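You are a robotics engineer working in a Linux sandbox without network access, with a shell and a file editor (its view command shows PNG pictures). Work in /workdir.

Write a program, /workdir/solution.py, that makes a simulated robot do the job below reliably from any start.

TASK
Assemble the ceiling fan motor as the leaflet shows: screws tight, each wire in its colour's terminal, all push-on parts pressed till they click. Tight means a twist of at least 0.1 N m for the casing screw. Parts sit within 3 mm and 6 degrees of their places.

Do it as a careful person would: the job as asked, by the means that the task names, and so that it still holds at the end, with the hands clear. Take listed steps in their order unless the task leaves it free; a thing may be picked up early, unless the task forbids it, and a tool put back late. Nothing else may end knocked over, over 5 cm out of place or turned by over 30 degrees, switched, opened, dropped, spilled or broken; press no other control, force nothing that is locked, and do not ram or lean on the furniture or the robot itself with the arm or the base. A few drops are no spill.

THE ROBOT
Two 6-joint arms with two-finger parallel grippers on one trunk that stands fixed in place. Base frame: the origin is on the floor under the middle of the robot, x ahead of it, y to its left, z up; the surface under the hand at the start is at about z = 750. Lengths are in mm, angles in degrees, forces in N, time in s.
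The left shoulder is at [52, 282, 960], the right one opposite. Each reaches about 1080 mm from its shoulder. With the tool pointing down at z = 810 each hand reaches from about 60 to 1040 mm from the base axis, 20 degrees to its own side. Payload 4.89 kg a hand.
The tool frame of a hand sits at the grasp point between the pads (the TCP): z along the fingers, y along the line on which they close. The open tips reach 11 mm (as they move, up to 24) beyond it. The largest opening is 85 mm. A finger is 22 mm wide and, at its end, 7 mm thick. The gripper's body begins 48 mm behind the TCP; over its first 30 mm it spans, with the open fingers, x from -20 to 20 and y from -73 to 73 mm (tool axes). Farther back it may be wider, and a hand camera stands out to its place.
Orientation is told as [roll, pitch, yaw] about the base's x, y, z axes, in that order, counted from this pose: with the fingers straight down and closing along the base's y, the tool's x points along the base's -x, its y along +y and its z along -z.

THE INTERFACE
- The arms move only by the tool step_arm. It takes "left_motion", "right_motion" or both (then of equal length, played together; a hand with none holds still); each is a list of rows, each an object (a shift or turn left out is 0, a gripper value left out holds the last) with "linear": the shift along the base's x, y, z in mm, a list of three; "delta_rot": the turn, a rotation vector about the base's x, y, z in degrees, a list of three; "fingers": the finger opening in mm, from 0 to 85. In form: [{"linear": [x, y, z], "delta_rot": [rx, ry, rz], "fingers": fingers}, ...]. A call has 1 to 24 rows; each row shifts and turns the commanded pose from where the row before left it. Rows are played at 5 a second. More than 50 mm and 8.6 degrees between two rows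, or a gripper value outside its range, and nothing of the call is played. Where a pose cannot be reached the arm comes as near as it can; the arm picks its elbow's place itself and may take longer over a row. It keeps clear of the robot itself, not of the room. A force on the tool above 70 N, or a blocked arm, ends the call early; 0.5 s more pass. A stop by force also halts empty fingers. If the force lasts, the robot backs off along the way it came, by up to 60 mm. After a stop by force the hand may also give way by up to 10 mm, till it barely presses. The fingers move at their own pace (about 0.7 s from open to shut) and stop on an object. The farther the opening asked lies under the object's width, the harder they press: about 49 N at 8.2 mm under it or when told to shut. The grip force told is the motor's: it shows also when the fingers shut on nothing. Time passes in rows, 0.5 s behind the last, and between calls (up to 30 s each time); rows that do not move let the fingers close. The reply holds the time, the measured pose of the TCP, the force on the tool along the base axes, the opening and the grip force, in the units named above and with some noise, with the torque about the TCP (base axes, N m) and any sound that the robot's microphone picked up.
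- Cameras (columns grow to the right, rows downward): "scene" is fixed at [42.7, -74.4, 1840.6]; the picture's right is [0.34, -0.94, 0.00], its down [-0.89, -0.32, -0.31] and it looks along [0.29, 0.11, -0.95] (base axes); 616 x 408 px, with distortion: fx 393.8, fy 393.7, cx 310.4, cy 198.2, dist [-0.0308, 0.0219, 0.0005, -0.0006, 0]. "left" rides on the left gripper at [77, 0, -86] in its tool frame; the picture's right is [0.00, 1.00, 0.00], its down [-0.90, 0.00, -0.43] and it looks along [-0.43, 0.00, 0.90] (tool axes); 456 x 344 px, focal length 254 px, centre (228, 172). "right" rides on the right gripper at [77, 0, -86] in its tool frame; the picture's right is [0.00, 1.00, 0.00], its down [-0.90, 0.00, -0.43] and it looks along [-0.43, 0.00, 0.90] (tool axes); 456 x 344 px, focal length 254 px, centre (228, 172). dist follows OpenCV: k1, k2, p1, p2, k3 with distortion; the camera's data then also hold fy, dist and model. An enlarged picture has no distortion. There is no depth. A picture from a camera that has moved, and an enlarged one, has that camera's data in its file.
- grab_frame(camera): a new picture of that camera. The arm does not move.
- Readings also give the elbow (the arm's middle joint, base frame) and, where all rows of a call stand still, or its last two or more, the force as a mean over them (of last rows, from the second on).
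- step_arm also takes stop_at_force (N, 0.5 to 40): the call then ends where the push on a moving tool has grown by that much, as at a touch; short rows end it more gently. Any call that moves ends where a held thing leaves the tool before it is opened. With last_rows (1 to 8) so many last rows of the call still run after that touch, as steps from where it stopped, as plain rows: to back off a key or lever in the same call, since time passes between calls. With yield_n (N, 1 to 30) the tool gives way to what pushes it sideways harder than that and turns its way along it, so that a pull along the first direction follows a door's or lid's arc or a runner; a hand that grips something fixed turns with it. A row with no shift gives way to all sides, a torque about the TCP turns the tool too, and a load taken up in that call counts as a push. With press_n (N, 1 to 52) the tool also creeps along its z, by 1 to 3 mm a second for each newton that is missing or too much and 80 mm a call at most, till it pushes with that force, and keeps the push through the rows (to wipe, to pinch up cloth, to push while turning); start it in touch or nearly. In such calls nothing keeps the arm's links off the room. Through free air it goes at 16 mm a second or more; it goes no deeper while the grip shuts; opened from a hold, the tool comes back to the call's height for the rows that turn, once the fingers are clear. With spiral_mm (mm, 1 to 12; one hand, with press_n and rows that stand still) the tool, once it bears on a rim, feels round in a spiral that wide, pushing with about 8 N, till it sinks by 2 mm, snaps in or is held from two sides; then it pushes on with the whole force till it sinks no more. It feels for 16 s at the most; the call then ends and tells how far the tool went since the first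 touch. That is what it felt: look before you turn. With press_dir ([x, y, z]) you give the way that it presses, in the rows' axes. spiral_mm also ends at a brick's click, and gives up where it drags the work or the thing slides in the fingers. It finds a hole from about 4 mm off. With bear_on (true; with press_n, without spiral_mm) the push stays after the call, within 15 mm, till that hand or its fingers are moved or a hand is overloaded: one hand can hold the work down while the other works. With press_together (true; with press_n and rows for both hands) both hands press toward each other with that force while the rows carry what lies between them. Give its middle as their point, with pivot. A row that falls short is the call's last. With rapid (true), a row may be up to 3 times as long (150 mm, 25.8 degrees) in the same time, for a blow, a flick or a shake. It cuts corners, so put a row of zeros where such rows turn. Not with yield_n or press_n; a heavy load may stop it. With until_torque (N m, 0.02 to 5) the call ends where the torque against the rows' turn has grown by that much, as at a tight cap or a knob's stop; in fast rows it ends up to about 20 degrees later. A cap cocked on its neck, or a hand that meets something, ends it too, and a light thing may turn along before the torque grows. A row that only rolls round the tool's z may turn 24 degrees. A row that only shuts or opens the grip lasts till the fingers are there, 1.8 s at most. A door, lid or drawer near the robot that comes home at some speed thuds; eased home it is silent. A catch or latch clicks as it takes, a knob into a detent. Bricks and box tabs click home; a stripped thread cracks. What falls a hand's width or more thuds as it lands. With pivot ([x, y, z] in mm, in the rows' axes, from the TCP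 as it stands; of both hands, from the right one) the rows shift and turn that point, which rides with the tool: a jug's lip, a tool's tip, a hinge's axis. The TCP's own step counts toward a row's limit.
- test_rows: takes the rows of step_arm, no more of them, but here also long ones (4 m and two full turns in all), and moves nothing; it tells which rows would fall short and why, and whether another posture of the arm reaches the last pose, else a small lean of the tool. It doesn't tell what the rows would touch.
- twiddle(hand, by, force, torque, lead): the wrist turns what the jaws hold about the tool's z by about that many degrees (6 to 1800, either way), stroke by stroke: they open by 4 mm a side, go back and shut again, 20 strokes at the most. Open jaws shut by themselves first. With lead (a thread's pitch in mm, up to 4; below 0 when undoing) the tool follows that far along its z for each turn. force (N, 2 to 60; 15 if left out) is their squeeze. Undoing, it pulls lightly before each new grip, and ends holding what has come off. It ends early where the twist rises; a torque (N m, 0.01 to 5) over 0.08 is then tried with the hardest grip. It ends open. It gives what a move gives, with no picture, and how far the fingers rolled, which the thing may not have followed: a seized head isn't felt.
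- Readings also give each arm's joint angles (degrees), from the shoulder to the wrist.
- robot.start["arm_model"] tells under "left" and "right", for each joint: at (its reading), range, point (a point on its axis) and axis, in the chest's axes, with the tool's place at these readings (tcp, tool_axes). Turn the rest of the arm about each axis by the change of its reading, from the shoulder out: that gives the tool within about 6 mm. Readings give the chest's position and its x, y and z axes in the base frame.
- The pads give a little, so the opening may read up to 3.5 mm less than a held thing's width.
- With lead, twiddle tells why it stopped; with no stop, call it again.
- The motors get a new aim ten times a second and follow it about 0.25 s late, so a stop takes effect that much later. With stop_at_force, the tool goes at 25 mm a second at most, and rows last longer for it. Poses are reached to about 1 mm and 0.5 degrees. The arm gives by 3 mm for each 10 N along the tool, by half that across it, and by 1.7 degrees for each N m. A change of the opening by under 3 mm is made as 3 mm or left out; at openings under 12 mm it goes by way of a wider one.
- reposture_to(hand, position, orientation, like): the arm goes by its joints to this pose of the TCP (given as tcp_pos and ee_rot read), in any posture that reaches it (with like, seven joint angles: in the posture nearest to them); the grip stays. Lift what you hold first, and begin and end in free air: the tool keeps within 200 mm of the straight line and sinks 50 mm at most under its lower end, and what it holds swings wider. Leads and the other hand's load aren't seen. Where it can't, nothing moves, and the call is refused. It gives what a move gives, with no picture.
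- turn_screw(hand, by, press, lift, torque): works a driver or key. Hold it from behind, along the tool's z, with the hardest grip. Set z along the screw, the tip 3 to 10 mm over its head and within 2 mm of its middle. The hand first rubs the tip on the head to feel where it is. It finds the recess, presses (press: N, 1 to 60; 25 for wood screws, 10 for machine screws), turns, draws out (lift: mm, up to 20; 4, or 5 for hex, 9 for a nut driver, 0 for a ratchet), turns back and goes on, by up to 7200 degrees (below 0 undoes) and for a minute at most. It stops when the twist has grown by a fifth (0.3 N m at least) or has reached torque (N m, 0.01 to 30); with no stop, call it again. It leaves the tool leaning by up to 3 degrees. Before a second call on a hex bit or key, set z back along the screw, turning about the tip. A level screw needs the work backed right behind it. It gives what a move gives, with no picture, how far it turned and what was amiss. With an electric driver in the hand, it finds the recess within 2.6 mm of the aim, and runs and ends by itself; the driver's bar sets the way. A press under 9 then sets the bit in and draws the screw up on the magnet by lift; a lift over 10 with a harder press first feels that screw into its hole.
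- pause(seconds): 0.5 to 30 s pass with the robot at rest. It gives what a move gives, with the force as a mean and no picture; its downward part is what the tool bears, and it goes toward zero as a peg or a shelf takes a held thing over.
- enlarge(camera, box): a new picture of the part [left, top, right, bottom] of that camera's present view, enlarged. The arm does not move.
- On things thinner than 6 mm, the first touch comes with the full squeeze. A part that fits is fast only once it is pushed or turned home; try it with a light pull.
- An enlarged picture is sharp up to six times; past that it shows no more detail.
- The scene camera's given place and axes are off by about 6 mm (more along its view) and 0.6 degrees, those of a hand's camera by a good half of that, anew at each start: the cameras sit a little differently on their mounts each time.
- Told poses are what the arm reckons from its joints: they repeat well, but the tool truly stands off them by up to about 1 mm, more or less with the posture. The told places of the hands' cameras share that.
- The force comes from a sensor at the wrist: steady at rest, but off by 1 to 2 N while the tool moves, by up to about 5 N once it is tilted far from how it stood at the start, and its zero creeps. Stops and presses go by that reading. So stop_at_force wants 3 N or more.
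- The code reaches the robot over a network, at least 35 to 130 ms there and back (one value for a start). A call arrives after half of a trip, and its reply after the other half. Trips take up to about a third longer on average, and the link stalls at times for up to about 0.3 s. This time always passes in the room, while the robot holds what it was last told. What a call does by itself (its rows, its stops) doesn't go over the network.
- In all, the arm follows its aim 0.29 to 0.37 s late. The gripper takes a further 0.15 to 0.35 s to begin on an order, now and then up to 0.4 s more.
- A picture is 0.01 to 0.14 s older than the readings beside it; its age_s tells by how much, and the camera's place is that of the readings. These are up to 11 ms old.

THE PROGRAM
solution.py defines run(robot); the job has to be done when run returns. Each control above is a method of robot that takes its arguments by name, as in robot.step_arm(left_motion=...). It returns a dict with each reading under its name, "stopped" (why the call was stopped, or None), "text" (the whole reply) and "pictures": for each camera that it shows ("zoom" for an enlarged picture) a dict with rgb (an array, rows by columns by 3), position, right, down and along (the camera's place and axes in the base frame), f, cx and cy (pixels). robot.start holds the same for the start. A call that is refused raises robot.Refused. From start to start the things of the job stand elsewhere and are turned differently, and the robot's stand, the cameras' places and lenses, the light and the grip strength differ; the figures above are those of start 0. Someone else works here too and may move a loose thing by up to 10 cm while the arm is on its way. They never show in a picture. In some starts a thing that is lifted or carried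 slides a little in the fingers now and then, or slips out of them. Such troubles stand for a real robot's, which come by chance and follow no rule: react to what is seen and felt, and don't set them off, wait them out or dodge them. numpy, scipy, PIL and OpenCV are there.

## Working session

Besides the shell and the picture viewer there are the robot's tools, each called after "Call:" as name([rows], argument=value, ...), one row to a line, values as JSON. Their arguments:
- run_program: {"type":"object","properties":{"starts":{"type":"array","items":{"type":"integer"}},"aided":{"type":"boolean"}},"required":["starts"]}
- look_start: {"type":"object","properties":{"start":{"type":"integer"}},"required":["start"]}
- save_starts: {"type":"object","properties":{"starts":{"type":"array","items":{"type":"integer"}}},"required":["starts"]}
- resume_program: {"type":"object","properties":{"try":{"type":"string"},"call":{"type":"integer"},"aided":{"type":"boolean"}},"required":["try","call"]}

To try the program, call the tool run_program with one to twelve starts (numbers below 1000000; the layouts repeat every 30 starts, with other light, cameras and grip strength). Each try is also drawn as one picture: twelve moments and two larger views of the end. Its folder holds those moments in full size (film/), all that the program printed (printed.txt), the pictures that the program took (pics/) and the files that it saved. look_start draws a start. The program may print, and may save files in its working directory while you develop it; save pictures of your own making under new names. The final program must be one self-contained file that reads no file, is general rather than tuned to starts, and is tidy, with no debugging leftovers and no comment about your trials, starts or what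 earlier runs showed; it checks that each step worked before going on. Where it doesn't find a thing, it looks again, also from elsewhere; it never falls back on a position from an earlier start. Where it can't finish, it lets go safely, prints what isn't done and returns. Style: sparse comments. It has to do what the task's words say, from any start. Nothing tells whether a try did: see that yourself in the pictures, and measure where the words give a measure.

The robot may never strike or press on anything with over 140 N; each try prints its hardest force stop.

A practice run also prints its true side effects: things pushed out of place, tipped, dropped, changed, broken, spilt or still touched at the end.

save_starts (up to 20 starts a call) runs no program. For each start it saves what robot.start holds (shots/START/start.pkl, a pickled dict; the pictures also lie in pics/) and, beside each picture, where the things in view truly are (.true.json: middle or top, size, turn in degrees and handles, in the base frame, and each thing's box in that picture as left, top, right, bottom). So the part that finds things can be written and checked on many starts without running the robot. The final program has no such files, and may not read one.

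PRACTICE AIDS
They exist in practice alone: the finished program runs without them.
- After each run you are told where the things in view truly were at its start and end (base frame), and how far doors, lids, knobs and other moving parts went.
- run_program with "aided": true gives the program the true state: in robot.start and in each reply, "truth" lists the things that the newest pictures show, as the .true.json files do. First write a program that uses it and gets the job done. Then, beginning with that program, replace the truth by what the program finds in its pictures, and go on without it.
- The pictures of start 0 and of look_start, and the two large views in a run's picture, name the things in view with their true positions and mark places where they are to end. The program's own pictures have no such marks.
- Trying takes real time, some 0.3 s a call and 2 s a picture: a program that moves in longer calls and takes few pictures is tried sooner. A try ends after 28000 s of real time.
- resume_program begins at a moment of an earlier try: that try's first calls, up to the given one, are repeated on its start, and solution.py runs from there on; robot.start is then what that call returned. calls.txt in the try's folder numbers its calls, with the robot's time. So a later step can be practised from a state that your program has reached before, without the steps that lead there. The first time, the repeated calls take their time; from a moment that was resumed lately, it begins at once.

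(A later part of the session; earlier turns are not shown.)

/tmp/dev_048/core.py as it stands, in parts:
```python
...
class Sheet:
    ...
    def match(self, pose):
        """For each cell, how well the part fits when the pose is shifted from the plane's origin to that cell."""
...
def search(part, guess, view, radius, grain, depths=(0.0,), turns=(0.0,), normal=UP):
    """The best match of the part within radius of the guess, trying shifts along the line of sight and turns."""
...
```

```bash
cd /workdir && cat dev/ll.sh; bash dev/ll.sh 48_192 325 390 200; echo ------; bash dev/ll.sh 48_197 335 400 200
```

```text
#!/bin/bash
# ll.sh RUN_START first last [width]: log slice
d=$(printf "/workdir/runs/%03d_start%s" ${1%_*} ${1#*_})
awk -v a=$2 -v b=$3 '{n=$1; sub("#","",n); if (n ~ /^[0-9]+$/) cur=n+0; if (cur>=a && cur<=b) print}' $d/log.txt | grep -v CHECKPOINT | cut -c1-${4:-170}
  325 L6  f=85 p[378.3,80.2,841.0] r[0.5,0.0,0.1] F[0.1,0.2,0.4] op84.8 g0 
#326 t544 inspect screw left <372.7,75.6,764.7 t80.0 b44 y50.2> 0.81
#327 t544 pick screw left <365.9,69.1,786.8 t180.0 b0 y-136.3> 5.70 17.70 4.08
  328 L7  f=18 p[365.3,69.3,839.1] r[0.0,-0.1,43.5] F[0.7,0.1,-0.5] op18.2 g0 
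  329 L8 stop_at_force=5.0 p[366.5,68.7,803.7] r[0.0,-0.1,43.4] F[0.4,0.6,0.0] op18.2 g0 
  330 L2  p[366.0,69.2,803.5] r[-0.2,0.4,43.9] F[1.1,0.8,-0.1] op18.2 g0 
  331 L2  p[366.0,69.1,803.5] r[0.0,-0.1,43.9] F[1.4,0.6,-0.4] op18.2 g0 
  332 L11 stop_at_force=4 p[365.4,69.2,786.0] r[0.0,0.0,43.4] F[0.3,-0.4,0.8] op18.2 g0 TOUCH
  333 L1  p[365.5,69.3,787.1] r[0.0,-0.1,43.4] F[0.5,0.3,0.3] op18.2 g0 
  334 L1  f=0 p[365.5,69.3,787.1] r[0.0,-0.1,43.4] F[0.2,0.3,0.4] op4.3 g50 
  335 L1  p[365.5,69.3,787.1] r[0.0,-0.1,43.4] F[0.4,0.2,0.2] op4.3 g51 
  336 L5  p[365.5,69.4,812.0] r[0.0,-0.1,43.4] F[-0.5,0.1,-0.5] op4.3 g50 
  337 L20  p[504.2,188.4,908.0] r[0.4,-35.1,-90.3] F[-1.5,-1.6,0.4] op4.3 g50 
#338 t570 in hand screw <-9.5,-0.4,22.4 t99.9 b180 y6.2> <-10.1,-0.2,20.8 t100.4 b180 y6.2> 0.70
#338 t570 handover <504.0,168.1,896.8 t44.5 b-90 y-83.3> <500.0,147.7,917.6 t135.5 b90 y180.0>
  339 R16  f=23 p[499.7,134.5,931.6] r[44.4,0.0,0.1] F[-1.0,0.3,-1.9] op23.1 g0 
  340 R2  p[500.3,133.1,931.5] r[44.5,-0.1,0.0] F[-1.3,0.4,-2.0] op23.1 g0 
  341 R2  p[500.8,134.2,931.7] r[44.5,-0.1,0.0] F[-1.5,0.4,-1.7] op23.1 g0 
  342 R10 stop_at_force=5.0 p[499.1,147.5,917.2] r[44.5,0.0,0.0] F[-1.0,0.6,-2.1] op23.1 g0 
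  343 R1  f=0 p[499.6,146.6,919.6] r[44.9,0.3,0.0] F[-0.8,-2.0,2.1] op0.0 g39 
  344 R1  p[499.6,146.6,919.6] r[44.9,0.3,0.0] F[-0.6,-1.9,2.0] op0.0 g38 
  345 R1  f=23 p[499.2,147.1,917.5] r[44.9,0.3,0.0] F[-1.5,0.6,-2.2] op22.8 g0 
  346 R3  p[500.1,115.1,949.3] r[44.6,0.3,-0.1] F[-1.4,1.0,-2.9] op22.8 g0 
  347 R19  p[428.9,-359.4,1440.4] r[0.3,-0.2,0.0] F[0.4,0.6,-0.3] op22.8 g0 
#347 t590 TROUBLE Miss('the screw did not change hands')
  348 L17  p[430.0,359.8,1440.6] r[-0.1,0.1,0.0] F[0.4,0.3,-1.0] op4.3 g50 
  350 R24  f=85 p[479.3,69.8,903.8] r[-0.3,0.1,30.1] F[0.4,0.5,-0.1] op85.1 g0 
  351 R3  p[479.1,70.1,880.8] r[-0.2,0.0,30.1] F[0.2,0.5,0.4] op85.1 g0 
  353 R5  f=85 p[422.8,37.0,874.2] r[-0.2,0.0,30.1] F[0.6,0.2,-0.3] op85.1 g0 
#354 t604 measure screw hole <420.2,35.6,791.7 t0.0 b-0 y-0.0> <420.0,35.3,791.8 t1.6 b-164 y-0.0> 0.84
  355 R18  p[429.6,-360.4,1439.1] r[0.4,-0.3,-0.2] F[-0.1,0.1,-1.1] op85.1 g0 
  356 L21  p[503.8,186.9,906.6] r[0.3,-34.7,-90.5] F[-0.3,-1.0,1.0] op4.3 g50 
#357 t613 in hand screw <-10.1,-0.2,20.8 t100.4 b180 y6.2> <-11.5,-0.1,17.5 t101.3 b180 y6.2> 0.70
#357 t613 handover <503.6,167.5,898.7 t44.0 b-90 y-83.6> <499.5,147.2,919.7 t136.0 b90 y179.7>
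  358 R16  f=23 p[499.5,133.9,934.4] r[43.8,0.1,-0.1] F[-1.9,-0.4,-2.3] op22.8 g0 
  359 R2  p[499.1,133.9,933.3] r[44.4,-0.1,-0.1] F[-1.7,-0.3,-2.6] op22.8 g0 
  360 R2  p[500.1,133.8,934.2] r[43.7,-0.4,0.4] F[-1.3,-0.3,-2.6] op22.8 g0 
  361 R10 stop_at_force=5.0 p[499.1,146.7,919.1] r[43.9,0.1,-0.1] F[-2.1,0.5,-2.1] op22.8 g0 
  362 R1  f=0 p[499.0,146.0,919.8] r[43.9,0.1,-0.1] F[-1.3,-1.3,0.6] op0.0 g43 
  363 R1  p[499.0,146.0,919.9] r[43.9,0.1,-0.1] F[-1.2,-1.5,0.5] op0.0 g43 
  364 R1  f=23 p[499.1,146.0,919.0] r[43.9,0.1,-0.1] F[-0.7,0.2,-2.2] op22.8 g0 
  365 R3  p[499.1,115.4,951.7] r[44.0,0.1,-0.2] F[-1.3,1.0,-3.4] op22.8 g0 
  366 R18  p[429.1,-360.5,1440.2] r[0.1,-0.2,0.1] F[0.0,0.3,-0.3] op22.8 g0 
#366 t633 TROUBLE Miss('the screw did not change hands')
  367 L17  p[429.6,359.8,1440.1] r[0.0,0.1,-0.3] F[0.3,-0.2,-0.1] op4.3 g50 
  369 R24  f=85 p[480.6,68.8,904.4] r[0.2,-0.1,29.6] F[0.2,0.8,0.3] op85.1 g0 
  370 R3  p[480.5,68.9,880.6] r[0.2,-0.1,29.6] F[-0.3,0.5,-0.1] op85.1 g0 
  372 R5  f=85 p[422.7,37.0,874.3] r[-0.1,0.3,30.1] F[0.8,0.6,-0.1] op85.1 g0 
#373 t646 measure screw hole <420.2,35.6,791.7 t0.0 b-0 y-0.0> <420.0,35.4,792.0 t1.9 b-157 y-0.0> 0.82
  374 R18  p[429.7,-359.4,1439.5] r[0.0,-0.1,0.3] F[0.2,0.7,-0.3] op85.1 g0 
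  375 L21  p[504.3,186.7,902.9] r[0.0,-33.7,-89.9] F[-0.5,-1.4,1.4] op4.3 g50 
#376 t656 in hand screw <-11.5,-0.1,17.5 t101.3 b180 y6.2> <-11.4,0.1,17.1 t101.6 b180 y6.1> 0.94
#376 t656 handover <504.4,167.7,894.9 t44.7 b-89 y-83.3> <500.6,147.2,915.7 t135.3 b91 y-179.0>
  377 R16  f=23 p[500.3,132.9,930.2] r[44.5,0.5,0.0] F[-1.0,0.7,-2.6] op23.1 g0 
  378 R2  p[501.2,133.9,930.2] r[44.6,0.5,0.0] F[-1.0,0.3,-2.9] op23.1 g0 
  379 R2  p[500.2,133.0,929.1] r[45.1,0.3,0.0] F[-0.9,0.1,-3.1] op23.1 g0 
  380 R10 stop_at_force=5.0 p[500.5,146.8,916.2] r[44.6,0.5,0.5] F[-1.4,0.2,-1.1] op23.1 g0 
  381 R1  f=0 p[500.5,146.1,916.4] r[44.5,0.5,0.5] F[-0.4,-1.9,-1.6] op0.0 g38 
  382 R1  p[500.5,146.1,916.5] r[44.5,0.5,0.5] F[-0.1,-2.0,-1.6] op0.0 g38 
  383 R1  f=23 p[500.9,146.9,916.4] r[44.5,0.5,0.5] F[-0.9,0.0,-2.4] op22.8 g0 
  384 R3  p[500.7,115.5,947.9] r[44.6,0.5,0.5] F[-1.5,0.5,-2.9] op22.8 g0 
  385 R19  p[430.0,-359.8,1440.5] r[-0.2,-0.2,0.1] F[0.1,0.6,-0.2] op22.8 g0 
#385 t676 TROUBLE Miss('the screw did not change hands')
  386 L24  p[504.7,150.2,800.7] r[-0.1,-0.2,89.6] F[0.6,0.1,-0.2] op4.3 g50 
  387 L14 stop_at_force=5.0 p[504.1,149.4,786.4] r[-0.1,-0.2,89.5] F[0.0,0.1,0.6] op4.3 g50 TOUCH
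  388 L1  p[503.9,149.4,787.5] r[-0.1,-0.2,89.5] F[-0.3,-0.3,0.0] op4.3 g50 
  389 L1  f=12 p[503.9,149.4,787.2] r[-0.1,-0.2,89.5] F[-0.5,-0.2,-0.1] op12.9 g0 
  390 L2  p[504.3,149.3,804.1] r[-0.1,-0.2,89.5] F[0.2,0.4,-0.8] op12.9 g0 
------
  335 R8  p[380.7,171.0,823.2] r[-0.1,0.0,0.1] F[0.0,1.0,-0.3] op34.9 g48 
  336 L7  p[429.6,360.0,1440.4] r[0.0,0.1,-0.2] F[-0.8,-0.3,1.2] op85.2 g0 
  338 R9  p[412.3,9.3,927.8] r[-0.1,0.0,0.1] F[0.6,1.1,-0.6] op34.9 g49 
#339 t490 in hand blue bearing <-0.3,0.1,17.9 t179.9 b-49 y-98.7> <-0.5,0.0,17.9 t179.7 b-169 y21.0> 0.97
  340 R2  p[413.2,10.7,927.4] r[0.0,-0.5,0.1] F[0.1,0.8,-0.9] op34.9 g49 
  341 R2  p[412.2,9.6,928.1] r[0.0,-0.1,0.1] F[0.1,0.8,-0.2] op34.9 g48 
  342 R24 stop_at_force=8 p[412.9,9.9,879.5] r[0.0,-0.5,0.1] F[0.1,0.9,0.3] op34.9 g49 
  343 R13 stop_at_force=8 p[413.0,10.2,855.8] r[0.0,-0.7,0.1] F[1.1,0.4,4.7] op34.9 g48 
#343 t501 insert 1.27 [412.9,10.5,854.8]
#343 t501 let go 1.27 0
  344 R1  f=43 p[413.0,10.2,856.0] r[0.0,-0.8,0.1] F[0.4,0.2,0.1] op43.2 g0 
  345 R1  p[413.1,9.7,876.4] r[0.0,0.2,0.1] F[0.0,0.4,0.1] op43.2 g0 
  346 R1  f=22 p[413.1,9.3,876.8] r[0.0,0.2,0.1] F[0.5,0.7,0.2] op22.4 g0 
  347 R10 stop_at_force=5.0 p[412.7,10.4,861.6] r[0.0,0.2,0.1] F[0.2,0.9,1.8] op22.4 g0 TOUCH
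  348 R4 press_n=15 p[413.0,10.7,861.3] r[0.0,0.1,0.1] F[-1.5,-1.1,15.1] op22.4 g1 
  349 R4 press_n=28 p[412.9,11.3,860.4] r[-0.1,0.0,0.1] F[-4.5,-1.8,27.3] op20.4 g6 heard: snap
  350 R4 press_n=2 p[413.0,10.8,860.6] r[0.0,0.0,0.1] F[0.0,2.5,2.9] op19.2 g0 
#350 t513 thumb 1 -0.17
  351 R1  p[413.2,10.1,878.1] r[-0.1,0.1,0.1] F[0.4,1.3,-0.6] op22.4 g1 stopped in row 1 (right hand): the held thing left the tool; the commanded pose is now the measured one
  352 R3  p[413.2,9.9,878.0] r[-0.1,0.1,0.1] F[0.6,1.0,-0.5] op21.9 g0 
#352 t515 TROUBLE Trouble('the right arm was stopped on its way')
  353 R1  p[413.3,9.9,878.9] r[-0.1,0.1,0.1] F[0.2,0.5,-0.6] op21.9 g0 
  354 R1  f=22 p[413.3,9.9,878.9] r[-0.1,0.1,0.1] F[0.4,0.6,-0.4] op21.9 g0 
  355 R11 stop_at_force=5.0 p[412.9,10.5,860.7] r[-0.1,0.1,0.1] F[-0.2,0.9,1.1] op21.9 g0 TOUCH
  356 R4 press_n=15 p[412.9,10.7,860.6] r[-0.1,-0.1,0.1] F[-2.9,-1.1,15.6] op22.4 g2 
  357 R4 press_n=28 p[412.9,10.9,860.5] r[-0.1,-0.1,0.1] F[-5.2,-2.7,27.3] op22.8 g4 
  358 R4 press_n=40 p[413.0,11.0,860.6] r[0.0,-0.2,0.0] F[-7.3,-2.6,41.2] op21.2 g9 
  359 R4 press_n=50 p[413.3,11.1,860.6] r[0.0,-0.2,0.1] F[-9.0,-4.6,51.0] op21.2 g9 
  360 R4 press_n=2 p[413.4,10.7,860.8] r[0.0,-0.1,0.0] F[-0.3,2.6,2.9] op19.2 g0 
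#360 t527 thumb 0 0.03
  361 R1  p[413.5,10.4,877.4] r[-0.1,-0.1,0.0] F[0.3,0.5,-0.7] op22.4 g1 stopped in row 1 (right hand): the held thing left the tool; the commanded pose is now the measured one
  362 R3  p[413.5,10.4,877.3] r[-0.1,-0.1,0.0] F[0.4,0.3,-0.8] op21.9 g0 
#362 t529 TROUBLE Trouble('the right arm was stopped on its way')
  363 R1  p[413.7,10.5,879.1] r[-0.1,-0.1,0.0] F[0.3,0.8,-0.2] op21.9 g0 
  364 R1  f=22 p[413.7,10.5,879.2] r[-0.1,-0.1,0.0] F[0.3,0.8,-0.3] op21.9 g0 
  365 R11 stop_at_force=5.0 p[413.6,10.6,860.5] r[-0.1,0.0,0.0] F[0.6,1.2,0.8] op21.9 g0 TOUCH
  366 R4 press_n=15 p[413.6,10.8,860.4] r[-0.1,-0.1,0.0] F[-2.0,-1.1,15.2] op22.4 g1 
  367 R4 press_n=28 p[413.7,10.9,860.3] r[-0.1,-0.2,0.0] F[-5.0,-0.9,29.3] op22.8 g3 
  368 R4 press_n=40 p[414.3,11.1,859.9] r[-0.1,-0.2,0.0] F[-4.2,-2.5,37.7] op24.0 g5 
  369 R4 press_n=50 p[414.4,11.5,860.2] r[-0.3,-0.3,0.0] F[-6.6,-3.1,49.6] op21.6 g5 
  370 R4 press_n=2 p[413.9,10.6,860.3] r[0.0,-0.1,0.0] F[0.2,0.8,-0.3] op22.8 g0 stopped in row 4 (right hand): the held thing left the tool; the commanded pose is now the measured one
#370 t542 thumb 0 -0.47
  371 R1  p[414.1,10.6,879.3] r[0.0,-0.2,0.0] F[0.1,0.7,-0.3] op22.8 g0 
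#371 t543 STEP 7 screw
  373 R2  p[413.8,10.4,928.5] r[0.0,-0.2,-0.1] F[0.2,0.8,-0.5] op22.8 g0 
  374 R16  f=85 p[500.2,-56.6,880.4] r[-0.1,0.2,-89.8] F[0.6,0.3,-0.3] op85.2 g0 
  376 R5  f=85 p[500.7,7.0,875.8] r[-0.1,0.2,-89.8] F[1.0,-0.2,0.0] op85.2 g0 
#377 t550 measure screw hole <500.9,11.0,792.3 t0.0 b0 y0.1> <501.6,11.5,794.1 t1.2 b92 y0.1> 0.68
  378 R19  p[430.4,-359.6,1440.1] r[0.4,-0.4,0.0] F[0.5,1.0,-0.1] op85.2 g0 
  380 L24  f=85 p[328.3,135.3,857.2] r[0.2,0.1,-0.2] F[-0.3,-0.6,1.1] op85.2 g0 
  381 L1  p[328.4,135.4,857.3] r[0.2,0.1,-0.2] F[-0.2,-0.3,1.1] op85.2 g0 
  383 L6  f=85 p[264.1,136.5,841.7] r[-0.3,0.1,0.4] F[0.3,0.3,1.4] op85.2 g0 
#384 t563 inspect screw left <260.3,128.5,767.4 t79.4 b95 y92.7> 0.72
#385 t563 pick screw left <261.2,119.2,787.4 t180.0 b0 y95.1> 5.70 17.70 16.50
  386 L12  f=18 p[260.4,119.3,805.9] r[0.0,0.0,-84.8] F[-0.3,-0.7,1.4] op18.0 g0 
  387 L2  p[261.3,119.4,806.9] r[0.0,0.0,-84.7] F[-0.6,-0.8,0.4] op18.0 g0 
  388 L13 stop_at_force=4 p[261.1,119.3,786.4] r[0.0,0.0,-85.3] F[-0.2,-0.7,1.4] op18.0 g0 TOUCH
  389 L1  p[261.0,119.5,787.3] r[0.0,0.0,-85.3] F[-0.2,-0.6,1.1] op18.0 g0 
  390 L1  f=0 p[261.0,119.5,787.3] r[0.0,0.0,-85.3] F[-0.1,-0.4,0.8] op4.8 g45 
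  391 L1  p[261.0,119.5,787.3] r[0.0,0.0,-85.3] F[-0.3,-0.7,0.8] op4.8 g45 
  392 L5  p[261.1,119.4,812.7] r[0.0,0.0,-85.3] F[-0.8,-0.1,0.4] op4.8 g46 
  393 L24  p[436.3,227.2,902.9] r[-8.7,30.4,72.8] F[0.3,-0.9,0.0] op0.0 g37 heard: thud stopped in row 23 (left hand): the held thing left the tool; the commanded pose is now the measured one
  394 L3  p[436.3,227.2,902.9] r[-8.7,30.3,72.7] F[0.2,-0.8,-0.1] op0.0 g37 
#394 t588 TROUBLE Trouble('the screw slipped out')
  396 L24  f=85 p[501.5,-56.2,881.4] r[0.0,0.3,-89.9] F[0.1,-0.4,0.1] op85.2 g0 
  398 L5  f=85 p[500.7,7.5,875.5] r[0.1,-0.2,-89.9] F[0.0,-0.5,1.3] op85.2 g0 
#399 t595 measure screw hole <500.9,11.0,792.3 t0.0 b0 y0.1> <501.6,11.6,794.0 t1.7 b94 y0.1> 0.78
```

```bash
cd /workdir && grep -n -i "force" runs/048_start199/log.txt | grep -v "stop_at" | cut -c1-250 | head; bash dev/ll.sh 48_199 935 1000 200
```

```text
285:  323 L1  f=0 p[323.6,328.6,790.1] r[0.1,0.0,0.5] F[-0.2,0.4,3.1] op0.0 g36 stops so far: 1, the hardest at 70 N stopped in row 1 (left hand): the force on the tool passed its limit at 70 N (the readings are from after the stop); the commanded po
  935 R7  f=85 p[582.8,8.6,971.6] r[-0.4,-0.1,0.0] F[-1.2,0.4,-0.2] op84.7 g0 stops so far: 2, the hardest at 72 N
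  937 R6  f=85 p[518.8,7.8,955.5] r[0.3,0.0,0.0] F[-0.3,0.4,-0.1] op84.7 g0 stops so far: 2, the hardest at 72 N
#938 t2169 measure shaft <515.4,9.0,889.6 t0.0 b-0 y-0.5> <515.5,9.2,889.0 t1.3 b-3 y-0.5> 0.86
  940 R18  f=85 p[734.5,-333.5,985.5] r[0.0,0.2,0.0] F[-0.8,0.9,0.5] op84.7 g0 stops so far: 2, the hardest at 72 N
  942 R1  p[734.4,-333.4,988.4] r[0.0,0.2,0.0] F[-1.0,0.4,-0.1] op84.7 g0 stops so far: 2, the hardest at 72 N
  943 R10  f=85 p[669.6,-333.4,844.0] r[0.1,-0.3,0.0] F[-0.4,0.9,0.3] op84.7 g0 stops so far: 2, the hardest at 72 N
#944 t2178 inspect rubber cap right <665.9,-333.4,778.9 t0.8 b176 y0.0> 0.88
#945 t2178 pick rubber cap right <665.6,-333.3,795.9 t180.0 b0 y180.0> 24 38 0.00
  946 R3  f=38 p[666.2,-334.5,811.2] r[0.1,0.3,0.0] F[-0.8,0.8,0.1] op37.6 g0 stops so far: 2, the hardest at 72 N
  947 R2  p[665.2,-333.9,811.5] r[-0.2,-0.1,0.0] F[-0.6,0.6,0.4] op37.6 g0 stops so far: 2, the hardest at 72 N
  948 R2  p[666.1,-334.3,812.3] r[-0.2,-0.1,0.0] F[-0.6,1.0,0.1] op37.6 g0 stops so far: 2, the hardest at 72 N
  949 R9 stop_at_force=4 p[666.3,-333.7,795.6] r[-0.2,-0.1,0.0] F[-0.4,0.3,0.6] op37.6 g0 stops so far: 2, the hardest at 72 N
  950 R1  f=20 p[666.6,-333.5,797.6] r[0.2,0.0,0.0] F[0.2,3.0,3.5] op21.6 g8 stops so far: 2, the hardest at 72 N
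  951 R1  p[666.2,-334.4,795.8] r[0.3,0.1,0.0] F[-0.8,1.0,0.0] op29.9 g1 stops so far: 2, the hardest at 72 N stopped in row 1 (right hand): the held thing left the tool; the commanded pose is now the
  952 R1  f=38 p[666.2,-334.4,796.1] r[0.3,0.1,0.0] F[-0.8,1.0,-0.3] op38.5 g0 stops so far: 2, the hardest at 72 N
  953 R1  p[665.0,-333.8,811.1] r[0.3,0.1,0.0] F[-0.8,0.6,-0.1] op38.5 g0 stops so far: 2, the hardest at 72 N
#953 t2194 TROUBLE Trouble('the fingers missed the rubber cap')
  955 R1  p[665.5,-333.9,832.1] r[0.3,0.1,0.0] F[-0.9,0.9,-0.3] op38.5 g0 stops so far: 2, the hardest at 72 N
  956 R16  f=85 p[583.2,7.9,970.7] r[-0.2,-0.2,-0.1] F[-0.2,0.4,-0.1] op85.1 g0 stops so far: 2, the hardest at 72 N
  958 R6  f=85 p[518.8,8.8,956.2] r[0.1,0.1,-0.1] F[-0.1,0.5,0.4] op85.1 g0 stops so far: 2, the hardest at 72 N
#959 t2202 measure shaft <515.5,9.2,889.6 t0.0 b-0 y-0.5> <515.6,9.5,888.9 t1.1 b3 y-0.5> 0.85
  961 R18  f=85 p[734.1,-334.5,984.9] r[-0.1,-0.2,0.4] F[-0.7,0.6,0.2] op85.1 g0 stops so far: 2, the hardest at 72 N
  963 R9  f=85 p[669.1,-333.3,843.5] r[-0.1,-0.2,-0.1] F[-0.7,0.4,0.2] op85.1 g0 stops so far: 2, the hardest at 72 N
#964 t2210 inspect rubber cap right <665.9,-333.6,779.1 t1.0 b151 y-0.0> 0.88
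#965 t2210 pick rubber cap right <665.7,-333.4,796.1 t180.0 b0 y165.0> 24 38 52.50
  966 R3  f=38 p[666.4,-334.3,811.5] r[0.2,0.2,-14.9] F[-0.9,1.0,0.1] op38.5 g0 stops so far: 2, the hardest at 72 N
  967 R2  p[666.4,-334.2,811.6] r[0.2,0.2,-14.9] F[-0.7,0.8,0.5] op38.5 g0 stops so far: 2, the hardest at 72 N
  968 R2  p[665.1,-333.6,811.3] r[-0.5,-0.1,-15.4] F[-0.4,1.2,0.5] op38.5 g0 stops so far: 2, the hardest at 72 N
  969 R8 stop_at_force=4 p[666.2,-335.0,796.7] r[0.0,-0.2,-14.9] F[-0.5,0.5,0.2] op38.5 g0 stops so far: 2, the hardest at 72 N
  970 R1  f=20 p[666.3,-334.9,796.9] r[0.1,0.0,-14.9] F[-0.7,0.9,0.5] op20.5 g0 stops so far: 2, the hardest at 72 N
  971 R1  p[666.3,-334.9,796.9] r[0.1,0.0,-14.9] F[-0.9,0.8,0.6] op20.5 g0 stops so far: 2, the hardest at 72 N
  972 R1  f=38 p[666.3,-334.9,796.9] r[0.1,0.0,-14.9] F[-0.7,1.0,0.5] op38.5 g0 stops so far: 2, the hardest at 72 N
  973 R1  p[665.4,-334.3,811.1] r[0.1,0.0,-14.9] F[-0.3,1.0,0.0] op38.5 g0 stops so far: 2, the hardest at 72 N
#973 t2224 TROUBLE Trouble('the fingers missed the rubber cap')
  975 R1  p[665.3,-334.3,832.5] r[0.1,0.0,-14.9] F[-0.2,1.2,-0.1] op38.5 g0 stops so far: 2, the hardest at 72 N
  976 R16  f=85 p[583.6,9.1,971.0] r[-0.3,-0.2,-0.2] F[-0.3,0.7,0.1] op85.1 g0 stops so far: 2, the hardest at 72 N
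  978 R6  f=85 p[518.4,9.1,955.1] r[0.0,0.3,0.3] F[-0.2,0.3,-0.1] op85.1 g0 stops so far: 2, the hardest at 72 N
#979 t2232 measure shaft <515.6,9.5,889.6 t0.0 b-0 y-0.5> <515.6,9.3,888.6 t0.9 b-19 y-0.5> 0.86
  981 R18  f=85 p[734.1,-334.3,985.5] r[0.0,0.0,-0.2] F[-0.8,0.9,0.3] op85.1 g0 stops so far: 2, the hardest at 72 N
  983 R9  f=85 p[669.3,-333.9,843.3] r[0.0,0.0,-0.2] F[-0.6,1.0,0.6] op85.1 g0 stops so far: 2, the hardest at 72 N
#984 t2239 inspect rubber cap right <680.9,-333.2,779.4 t88.9 b9 y8.9> 0.06
#984 t2239 inspect rubber cap right <680.9,-333.2,779.4 t88.9 b9 y8.9> 0.06
  985 R8  f=85 p[638.9,-260.5,1040.9] r[0.3,13.9,0.3] F[0.1,-0.1,1.2] op85.1 g0 stops so far: 2, the hardest at 72 N
#988 t2272 spot rubber cap (([132.0,-280.0] 0.93) ([190.0,-55.0] 0.28))
  990 R9  f=85 p[713.0,-269.3,1044.7] r[0.1,0.3,0.0] F[-0.8,1.0,-0.4] op85.1 g0 stops so far: 2, the hardest at 72 N
  992 R11  f=85 p[649.7,-269.7,843.2] r[-0.2,-0.1,0.0] F[-0.6,0.4,0.3] op85.1 g0 stops so far: 2, the hardest at 72 N
#993 t2279 inspect rubber cap right <646.5,-269.6,778.3 t1.7 b115 y-0.0> 0.79
#994 t2279 pick rubber cap right <646.3,-269.1,795.2 t180.0 b0 y180.0> 24 38 0.00
  995 R3  f=38 p[646.4,-269.8,811.5] r[0.0,-0.3,0.0] F[-1.0,0.8,-0.1] op37.6 g0 stops so far: 2, the hardest at 72 N
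  996 R2  p[646.4,-269.9,810.6] r[0.3,0.1,0.0] F[-0.7,0.9,-0.2] op37.6 g0 stops so far: 2, the hardest at 72 N
  997 R2  p[646.4,-269.8,810.5] r[-0.4,0.0,0.0] F[-0.3,0.8,-0.1] op37.6 g0 stops so far: 2, the hardest at 72 N
  998 R8 stop_at_force=4 p[646.2,-269.7,796.2] r[0.1,-0.3,-0.1] F[-0.5,1.1,0.3] op37.6 g0 stops so far: 2, the hardest at 72 N
  999 R1  f=20 p[646.3,-269.7,796.4] r[0.3,0.1,0.0] F[-1.2,0.8,2.8] op21.1 g7 stops so far: 2, the hardest at 72 N
  1000 R1  p[646.3,-269.7,796.4] r[0.3,0.1,-0.1] F[-1.2,0.6,2.6] op21.1 g7 stops so far: 2, the hardest at 72 N
```

```bash
cd /workdir && bash dev/ll.sh 48_199 312 350 180 | sed 's/stops so far: ., the hardest at .. N//' ; bash dev/ll.sh 48_192 390 480 180 | grep "^#"; cat dev/mv.py; python3 dev/mv.py 48 1 3 192:338 192:357 192:376
```

```text
  313 L23  f=85 p[382.4,328.7,851.2] r[-0.1,-0.1,-0.2] F[0.3,0.1,0.3] op85.1 g0 
  315 L6  f=85 p[317.2,329.7,835.2] r[0.1,0.3,0.4] F[0.5,0.0,0.2] op85.1 g0 
#316 t536 inspect screw left <313.8,328.5,763.9 t90.1 b-179 y0.4> 0.81
#317 t536 pick screw left <323.3,328.6,787.8 t180.0 b0 y-179.4> 5.70 17.70 19.91
  318 L3  f=18 p[323.0,327.9,802.2] r[-0.1,-0.1,0.4] F[0.5,0.2,0.1] op18.0 g0 
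  319 L2  p[323.5,329.4,801.1] r[-0.1,0.0,0.3] F[0.8,0.2,-0.1] op18.0 g0 
  320 L2  p[323.1,328.5,802.3] r[-0.1,0.0,0.9] F[0.6,0.9,-0.1] op18.0 g0 
  321 L10 stop_at_force=4 p[322.9,328.5,786.4] r[0.1,-0.1,0.5] F[0.7,0.5,-0.3] op18.0 g0 TOUCH
  322 L1  p[322.7,328.5,787.0] r[0.1,-0.1,0.6] F[0.2,0.1,0.1] op18.0 g0 
  323 L1  f=0 p[323.6,328.6,790.1] r[0.1,0.0,0.5] F[-0.2,0.4,3.1] op0.0 g36  stopped in row 1 (left hand): the force on the tool passed its limi
  324 L1  p[323.6,328.5,790.1] r[0.1,-0.1,0.6] F[0.8,0.2,0.1] op0.0 g36 
  325 L1  f=18 p[323.6,328.5,790.1] r[0.1,-0.1,0.6] F[0.3,-0.3,-0.4] op18.0 g0 
  326 L1  p[323.3,328.5,801.4] r[0.1,-0.1,0.6] F[0.6,0.2,-0.7] op18.0 g0 
#326 t556 TROUBLE Trouble('the fingers missed the screw')
  328 L1  p[323.2,328.5,833.4] r[0.1,-0.1,0.5] F[0.5,0.4,-0.5] op18.0 g0 
  329 L14  f=85 p[528.9,118.8,881.2] r[-0.1,0.1,30.0] F[0.8,0.3,-0.1] op85.1 g0 
  331 L5  f=85 p[472.8,88.2,875.7] r[-0.2,0.0,30.0] F[0.9,0.6,-0.1] op85.1 g0 
#332 t563 measure screw hole <470.3,85.9,792.8 t0.0 b0 y0.1> <470.4,85.4,793.3 t1.7 b-144 y0.1> 0.69
  334 L12  f=85 p[381.9,327.9,852.4] r[0.3,0.0,0.1] F[0.6,0.2,-0.3] op85.1 g0 
  336 L6  f=85 p[317.3,329.0,835.8] r[-0.2,0.1,0.1] F[1.0,0.1,0.2] op85.1 g0 
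#337 t568 inspect screw left <313.0,318.9,762.7 t90.4 b-179 y0.8> 0.76
#338 t568 pick screw left <322.5,319.0,787.8 t180.0 b0 y-179.3> 5.70 17.70 130.03
  339 L3  f=18 p[322.0,318.7,801.1] r[0.3,-0.1,0.6] F[0.4,0.6,0.1] op18.0 g0 
  340 L2  p[323.4,319.2,801.1] r[-0.1,0.2,0.6] F[0.6,0.4,-0.5] op18.0 g0 
  341 L2  p[322.7,318.9,800.5] r[0.0,-0.4,0.6] F[0.8,0.4,-0.3] op18.0 g0 
  342 L9 stop_at_force=4 p[322.3,319.1,786.7] r[0.0,-0.2,0.6] F[1.6,0.5,0.5] op18.0 g0  stopped in row 9 (left hand): the force on the tool pass
  343 L1  p[322.0,319.1,787.0] r[0.0,-0.2,0.6] F[0.3,0.4,-0.3] op18.0 g0 
  344 L1  p[322.1,319.0,787.9] r[0.0,-0.2,0.6] F[0.7,0.1,-0.2] op18.0 g0 
  345 L1  f=0 p[322.9,318.8,790.1] r[0.0,-0.2,0.6] F[-0.2,0.2,6.9] op0.0 g35 
  346 L1  p[322.9,318.8,790.1] r[0.0,-0.2,0.6] F[-0.2,-0.1,6.8] op0.0 g35 
  347 L1  f=18 p[322.9,318.8,790.2] r[0.0,-0.2,0.6] F[0.7,0.6,-0.1] op18.0 g0 
  348 L1  p[321.7,319.5,798.7] r[0.0,-0.2,0.6] F[0.4,0.1,-0.2] op18.0 g0 
#348 t590 TROUBLE Trouble('the fingers missed the screw')
  350 L1  p[321.5,319.4,832.8] r[0.0,-0.2,0.6] F[0.8,0.5,-0.4] op18.0 g0 
#394 t692 board [0.0,0.0,0.0] 0.80
#399 t698 measure screw hole <420.2,35.6,791.7 t0.0 b-0 y-0.0> <420.0,35.4,792.4 t1.4 b-145 y-0.0> 0.69
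#404 t703 inspect screw left <503.6,157.1,764.7 t80.7 b91 y90.9> 0.63
#405 t703 pick screw left <503.8,147.7,786.8 t180.0 b0 y91.3> 5.70 17.70 2.96
#416 t731 in hand screw <9.2,0.5,22.9 t99.3 b0 y179.9> <8.9,0.3,23.4 t100.5 b0 y179.8> 0.90
#416 t731 handover <503.3,165.8,894.6 t43.7 b-91 y-90.4> <499.1,145.7,915.7 t136.3 b89 y178.6>
#428 t754 in hand screw <-3.8,-1.9,29.0 t179.7 b146 y-158.5> <-3.8,-0.0,29.0 t179.0 b150 y-150.5> 0.97
#430 t761 insert -1.02 [417.7,38.9,824.7]
#430 t761 let go -1.02 0
#437 t770 measure screw head <420.0,35.4,805.3 t0.0 b-0 y-0.0> <419.8,35.2,804.9 t0.4 b-107 y-0.0> 0.97
#437 t770 STEP 9 screw
#443 t776 measure screw hole <420.1,-115.1,791.7 t0.0 b-0 y-0.0> <420.4,-115.4,791.3 t1.8 b132 y-0.0> 0.77
#460 t794 inspect screw right <259.9,266.3,765.0 t70.8 b-38 y-38.2> 0.93
#461 t794 pick screw right <252.9,271.8,786.8 t180.0 b0 y142.1> 5.70 17.70 1.26
#470 t819 in hand screw <-8.6,0.1,22.0 t109.1 b180 y-0.3> <-8.6,0.1,22.4 t109.2 b180 y-0.3> 0.93
#470 t819 handover <502.2,-267.6,894.0 t45.0 b90 y90.0> <498.2,-247.0,914.6 t135.0 b-90 y-180.0>
#476 t836 TROUBLE Miss('the screw did not change hands')
import sys,glob
from PIL import Image
# mv.py RUN scale cols start:call ...
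r=int(sys.argv[1]); sc=float(sys.argv[2]); cols=int(sys.argv[3]); ims=[]
for a in sys.argv[4:]:
    s,c=a.split(':'); ims+=[Image.open(f) for f in sorted(glob.glob(f'/workdir/runs/{r:03d}_start{s}/v{int(c):04d}_*.jpg'))]
w,h=int(457*sc),int(345*sc)
M=Image.new('RGB',(w*cols,h*((len(ims)+cols-1)//cols)))
for k,i in enumerate(ims): M.paste(i.resize((w,h),Image.LANCZOS),((k%cols)*w,(k//cols)*h))
M.save('/workdir/m.png')
```

View /workdir/m.png

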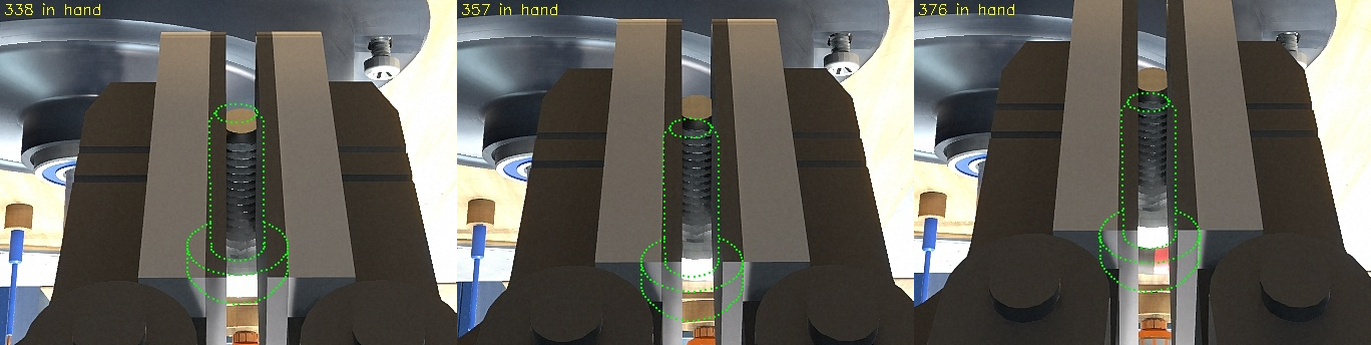

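```bash
cd /workdir && cat > dev/t33.py <<'E'
import re,glob,sys
import numpy as np
rows=[]
for f in sorted(glob.glob(f'/workdir/runs/{sys.argv[1]}_*/log.txt')):
    L=open(f).read().split('\n')
    for i,l in enumerate(L):
        if ' handover ' in l and 'in hand' in L[i-1]:
            m=re.match(r'#(\d+) t\d+ in hand (.*?) <(.*?) t.*?> <(.*?) t.*?> ([\d.]+)',L[i-1])
            if not m: continue
            a,b=[np.array(eval(m[k])) for k in (3,4)]
            nxt=[x for x in L[i+1:i+14]]
            miss=any('did not change' in x for x in nxt)
            k=next((j for j,x in enumerate(nxt) if ' f=0 ' in x),None)
            op=back=None
            if k:
                p=[np.array(eval(re.search(r'p(\[.*?\])',nxt[j])[1])) for j in (k-1,k)]
                back=np.linalg.norm(p[1]-p[0]); op=re.search(r'op([\d.]+)',nxt[k])[1]
            rows.append((f.split('/')[-2],m[1],m[2],np.sign(a[0]),np.round(b-a,1),m[5],miss,op,back and round(back,1)))
import collections
c=collections.Counter((r[2],r[3],r[6]) for r in rows)
for k in sorted(c): print(k,c[k])
for r in rows:
    if r[6] or (r[2]=='screw' and np.abs(r[4]).max()>2): print(*r)
E
python3 dev/t33.py '0[34][268]'; grep -n "def take_from" -A22 dev/work.py; cat dev/sub.py
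```

```text
('blue wire', np.float64(1.0), False) 2
('capacitor', np.float64(-1.0), False) 14
('capacitor', np.float64(1.0), False) 15
('screw', np.float64(-1.0), False) 47
('screw', np.float64(-1.0), True) 4
('screw', np.float64(1.0), False) 53
('screwdriver', np.float64(-1.0), False) 12
('screwdriver', np.float64(0.0), False) 2
('screwdriver', np.float64(1.0), False) 83
('spacer', np.float64(-1.0), False) 5
('spacer', np.float64(1.0), False) 3
048_start192 338 screw -1.0 [-0.6  0.2 -1.6] 0.70 True 0.0 2.6
048_start192 357 screw -1.0 [-1.4  0.1 -3.3] 0.70 True 0.0 1.0
048_start192 376 screw -1.0 [ 0.1  0.2 -0.4] 0.94 True 0.0 0.7
048_start192 470 screw -1.0 [0.  0.  0.4] 0.93 True None None
375:    def take_from(self, giver, hand, width, depth):
376-        """The other hand comes in along its axis to this pose and takes the held thing; returns that arm."""
377-        taker, part = self.other(giver), giver.load.part
378-        note("handover", giver.carried, hand)
379-        near = hand.shifted(-(depth + 15) * hand.axis)
380-        self.go(taker, near.shifted(-135 * hand.axis), near, fingers=width + 12)
381-        taker.settle(near)
382-        met = not taker.touch(hand) and np.linalg.norm(taker.pose.at - hand.at) < 2.5
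383-        if not (met and self.close_on(taker, part, width)):
384-            taker.grip(width + 12)
385-            taker.shift(-(depth + 40) * hand.axis, pace=15)
386-            self.park(taker)
387-            raise Miss(f"the {part.name} did not change hands")
388-        taker.load = Thing(part, taker.pose.inverse() @ giver.carried)
389-        giver.load = None
390-        giver.grip(max(14, giver.opening + 12))
391-        giver.shift(-75 * giver.pose.axis, pace=15)
392-        self.park(giver)
393-        self.check_load(taker)
394-        return taker
395-
396-    def hand_over(self, giver):
397-        """The other hand takes a thing that is held across by its top end; returns that arm."""
def sub(f, *pairs):
    s=open(f'/workdir/dev/{f}.py').read()
    for a,b in zip(pairs[::2],pairs[1::2]):
        assert s.count(a)==1,(f,a,s.count(a))
        s=s.replace(a,b)
    open(f'/workdir/dev/{f}.py','w').write(s)
```

```bash
cd /workdir && bash dev/ll.sh 48_192 468 500 180 ; head -12 runs/048_start192/log.txt | cut -c1-200; grep -h "^#.*\(mount\|calib\|offset\)" runs/048_start192/log.txt | cut -c1-200 | head; bash dev/ll.sh 48_192 416 428 180
```

```text
  468 R23  p[502.4,-285.2,910.5] r[0.1,-25.8,89.9] F[-0.6,1.2,-1.8] op5.0 g50 
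  469 L7  p[429.5,360.0,1440.0] r[-0.1,-0.1,0.1] F[0.2,0.2,0.3] op15.8 g0 
#470 t819 in hand screw <-8.6,0.1,22.0 t109.1 b180 y-0.3> <-8.6,0.1,22.4 t109.2 b180 y-0.3> 0.93
#470 t819 handover <502.2,-267.6,894.0 t45.0 b90 y90.0> <498.2,-247.0,914.6 t135.0 b-90 y-180.0>
  471 L18  f=23 p[498.8,-233.5,928.7] r[-45.0,0.0,-0.2] F[-0.7,-1.4,1.3] op22.8 g0 
  472 L2  p[498.4,-233.0,928.8] r[-45.1,-0.1,-0.2] F[-0.7,-1.8,2.0] op22.8 g0 
  473 L10 stop_at_force=5.0 p[498.7,-246.1,916.3] r[-45.1,-0.1,0.3] F[-0.4,-0.3,2.0] op22.8 g0 TOUCH
  474 L1  f=23 p[498.7,-246.1,916.3] r[-45.1,-0.1,0.3] F[-0.4,-0.3,1.8] op22.8 g0 
  475 L3  p[498.2,-213.8,947.3] r[-45.1,-0.1,0.3] F[-0.9,-2.2,1.7] op22.8 g0 
  476 L21  p[429.5,359.8,1440.9] r[0.0,-0.1,0.0] F[-0.3,0.4,-0.1] op22.8 g0 
#476 t836 TROUBLE Miss('the screw did not change hands')
  477 R16  p[428.9,-360.2,1439.4] r[-0.1,0.1,0.1] F[0.2,0.1,-0.2] op5.0 g50 
  479 L24  f=85 p[475.5,-110.9,944.6] r[-0.1,0.3,-27.4] F[0.4,0.5,-0.2] op85.1 g0 
  480 L5  p[479.5,-149.9,879.0] r[0.0,0.1,-29.7] F[0.5,0.4,1.0] op85.1 g0 
  482 L5  f=85 p[422.4,-116.7,874.0] r[0.0,0.1,-30.2] F[0.0,0.3,0.8] op85.1 g0 
#483 t850 measure screw hole <420.1,-115.1,791.7 t0.0 b-0 y-0.0> <420.4,-115.3,792.3 t1.3 b138 y-0.0> 0.74
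  484 L20  p[429.5,360.1,1440.0] r[-0.3,-0.3,0.1] F[0.5,0.5,-0.6] op85.1 g0 
  485 R20  p[503.8,-285.0,912.2] r[0.1,-26.1,89.5] F[-0.7,0.0,-1.1] op5.0 g50 
#486 t859 in hand screw <-8.6,0.1,22.4 t109.2 b180 y-0.3> <-8.7,-0.0,22.5 t109.1 b180 y-0.3> 0.87
#486 t859 handover <504.0,-267.3,895.9 t44.8 b90 y89.5> <500.1,-246.8,916.6 t135.2 b-90 y179.3>
  487 L18  f=23 p[501.1,-233.1,929.7] r[-44.3,0.5,-0.2] F[-0.5,-1.1,2.0] op22.4 g0 
  488 L2  p[500.3,-232.8,930.7] r[-45.0,0.1,-0.1] F[-0.8,-1.1,0.7] op22.4 g0 
  489 L10 stop_at_force=5.0 p[500.8,-245.8,918.3] r[-45.1,0.1,-0.1] F[-0.4,2.7,3.5] op22.4 g0 
  490 L1  f=0 p[500.7,-245.7,917.6] r[-45.1,0.0,-0.1] F[-1.1,1.1,2.2] op10.6 g54 
  491 L1  p[500.7,-245.7,917.6] r[-45.1,0.0,-0.1] F[-1.1,1.6,2.4] op10.6 g54 
  492 R1  f=17 p[503.9,-285.2,912.2] r[0.2,-26.0,89.5] F[-1.1,0.3,-1.7] op16.8 g0 
  493 R5  p[504.1,-317.5,979.7] r[0.2,-26.0,89.5] F[-0.9,0.0,-1.3] op16.8 g0 
  494 R14  p[428.7,-359.6,1439.5] r[0.1,-0.1,0.0] F[0.0,0.7,0.2] op16.8 g0 
  496 L12  p[418.5,-117.6,869.7] r[-0.2,-0.5,60.1] F[0.1,0.8,0.0] op10.6 g53 
#497 t881 in hand screw <-3.4,-0.1,30.9 t179.7 b-139 y172.6> <-3.4,0.3,31.9 t179.3 b-163 y123.9> 0.96
  498 L2  p[418.9,-118.7,869.7] r[-0.2,-0.4,60.1] F[-0.1,1.5,-0.1] op10.6 g54 
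  499 L22 stop_at_force=8 p[418.7,-118.6,827.9] r[-0.2,-0.7,59.7] F[-0.3,0.5,0.4] op10.6 g54 
#499 t888 insert 0.32 [418.7,-118.6,827.6]
#499 t888 let go 0.32 0
  500 L1  f=19 p[418.8,-118.6,827.8] r[-0.2,-0.7,59.7] F[-0.5,0.5,0.4] op18.8 g0 
#0 t0 STEP 0 finding the parts
  1 R12  p[429.3,-360.8,1440.5] r[0.1,-0.1,0.0] F[0.5,0.8,0.3] op85.1 g0 
  2 L7  f=85 p[521.3,50.9,1100.2] r[-0.1,14.8,0.0] F[0.3,-0.4,-0.4] op85.1 g0 
  4 L9  f=85 p[460.4,-43.9,852.3] r[0.1,0.3,0.0] F[0.2,-0.3,0.6] op85.1 g0 
  6 L7  p[460.4,-43.9,852.3] r[0.3,-0.2,110.0] F[0.0,0.4,0.8] op85.1 g0 
  8 L12  p[460.5,-44.2,852.4] r[-0.5,0.1,-110.1] F[0.7,1.1,0.3] op85.1 g0 
  10 L7  p[460.4,-44.1,852.4] r[0.3,0.2,0.2] F[0.1,0.1,-0.3] op85.1 g0 
  11 L6  p[416.1,-44.6,861.4] r[0.0,-28.0,-0.2] F[1.1,2.0,1.5] op85.1 g0 
  13 L6  p[526.1,-43.2,1001.6] r[0.0,0.0,0.1] F[0.7,0.6,0.3] op85.1 g0 
  15 L6  p[561.8,-44.0,850.6] r[0.3,27.9,0.0] F[-1.0,-1.4,0.4] op85.1 g0 
  17 L6  p[480.0,35.8,868.2] r[-0.2,0.2,-0.1] F[0.6,-0.2,0.0] op85.1 g0 
  19 L10  f=85 p[572.0,180.0,1038.8] r[0.1,13.9,-0.1] F[-0.9,-0.6,-0.7] op85.1 g0 
#416 t731 in hand screw <9.2,0.5,22.9 t99.3 b0 y179.9> <8.9,0.3,23.4 t100.5 b0 y179.8> 0.90
#416 t731 handover <503.3,165.8,894.6 t43.7 b-91 y-90.4> <499.1,145.7,915.7 t136.3 b89 y178.6>
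  417 R16  f=23 p[498.8,131.1,929.6] r[43.7,-0.4,0.0] F[-1.8,0.0,-2.8] op22.8 g0 
  418 R2  p[499.3,131.8,929.5] r[43.8,-0.5,-0.5] F[-1.7,0.0,-2.7] op22.8 g0 
  419 R2  p[498.4,132.3,930.7] r[43.8,-0.4,0.0] F[-1.0,-0.1,-3.0] op22.8 g0 
  420 R11 stop_at_force=5.0 p[499.8,145.8,914.9] r[43.8,-0.4,0.0] F[-1.8,-0.7,-1.6] op22.8 g0 
  421 R1  f=0 p[499.2,146.1,915.7] r[43.9,-0.7,-0.3] F[-1.1,3.5,-0.2] op10.9 g54 
  422 R1  p[499.2,146.1,915.7] r[43.9,-0.7,-0.3] F[-1.2,3.3,0.0] op10.9 g54 
  423 L1  f=16 p[504.0,186.7,908.7] r[-0.4,35.8,89.7] F[-0.9,-1.6,0.7] op15.8 g0 
  424 L5  p[503.2,230.7,970.1] r[-0.4,35.8,89.8] F[-0.5,-1.1,0.7] op15.8 g0 
  425 L15  p[429.9,358.8,1440.0] r[0.1,-0.3,0.1] F[-0.1,0.5,-0.8] op15.8 g0 
  427 R12  p[420.1,39.0,868.4] r[-0.1,-0.1,-60.0] F[0.3,0.2,-1.0] op10.9 g54 
#428 t754 in hand screw <-3.8,-1.9,29.0 t179.7 b146 y-158.5> <-3.8,-0.0,29.0 t179.0 b150 y-150.5> 0.97
```

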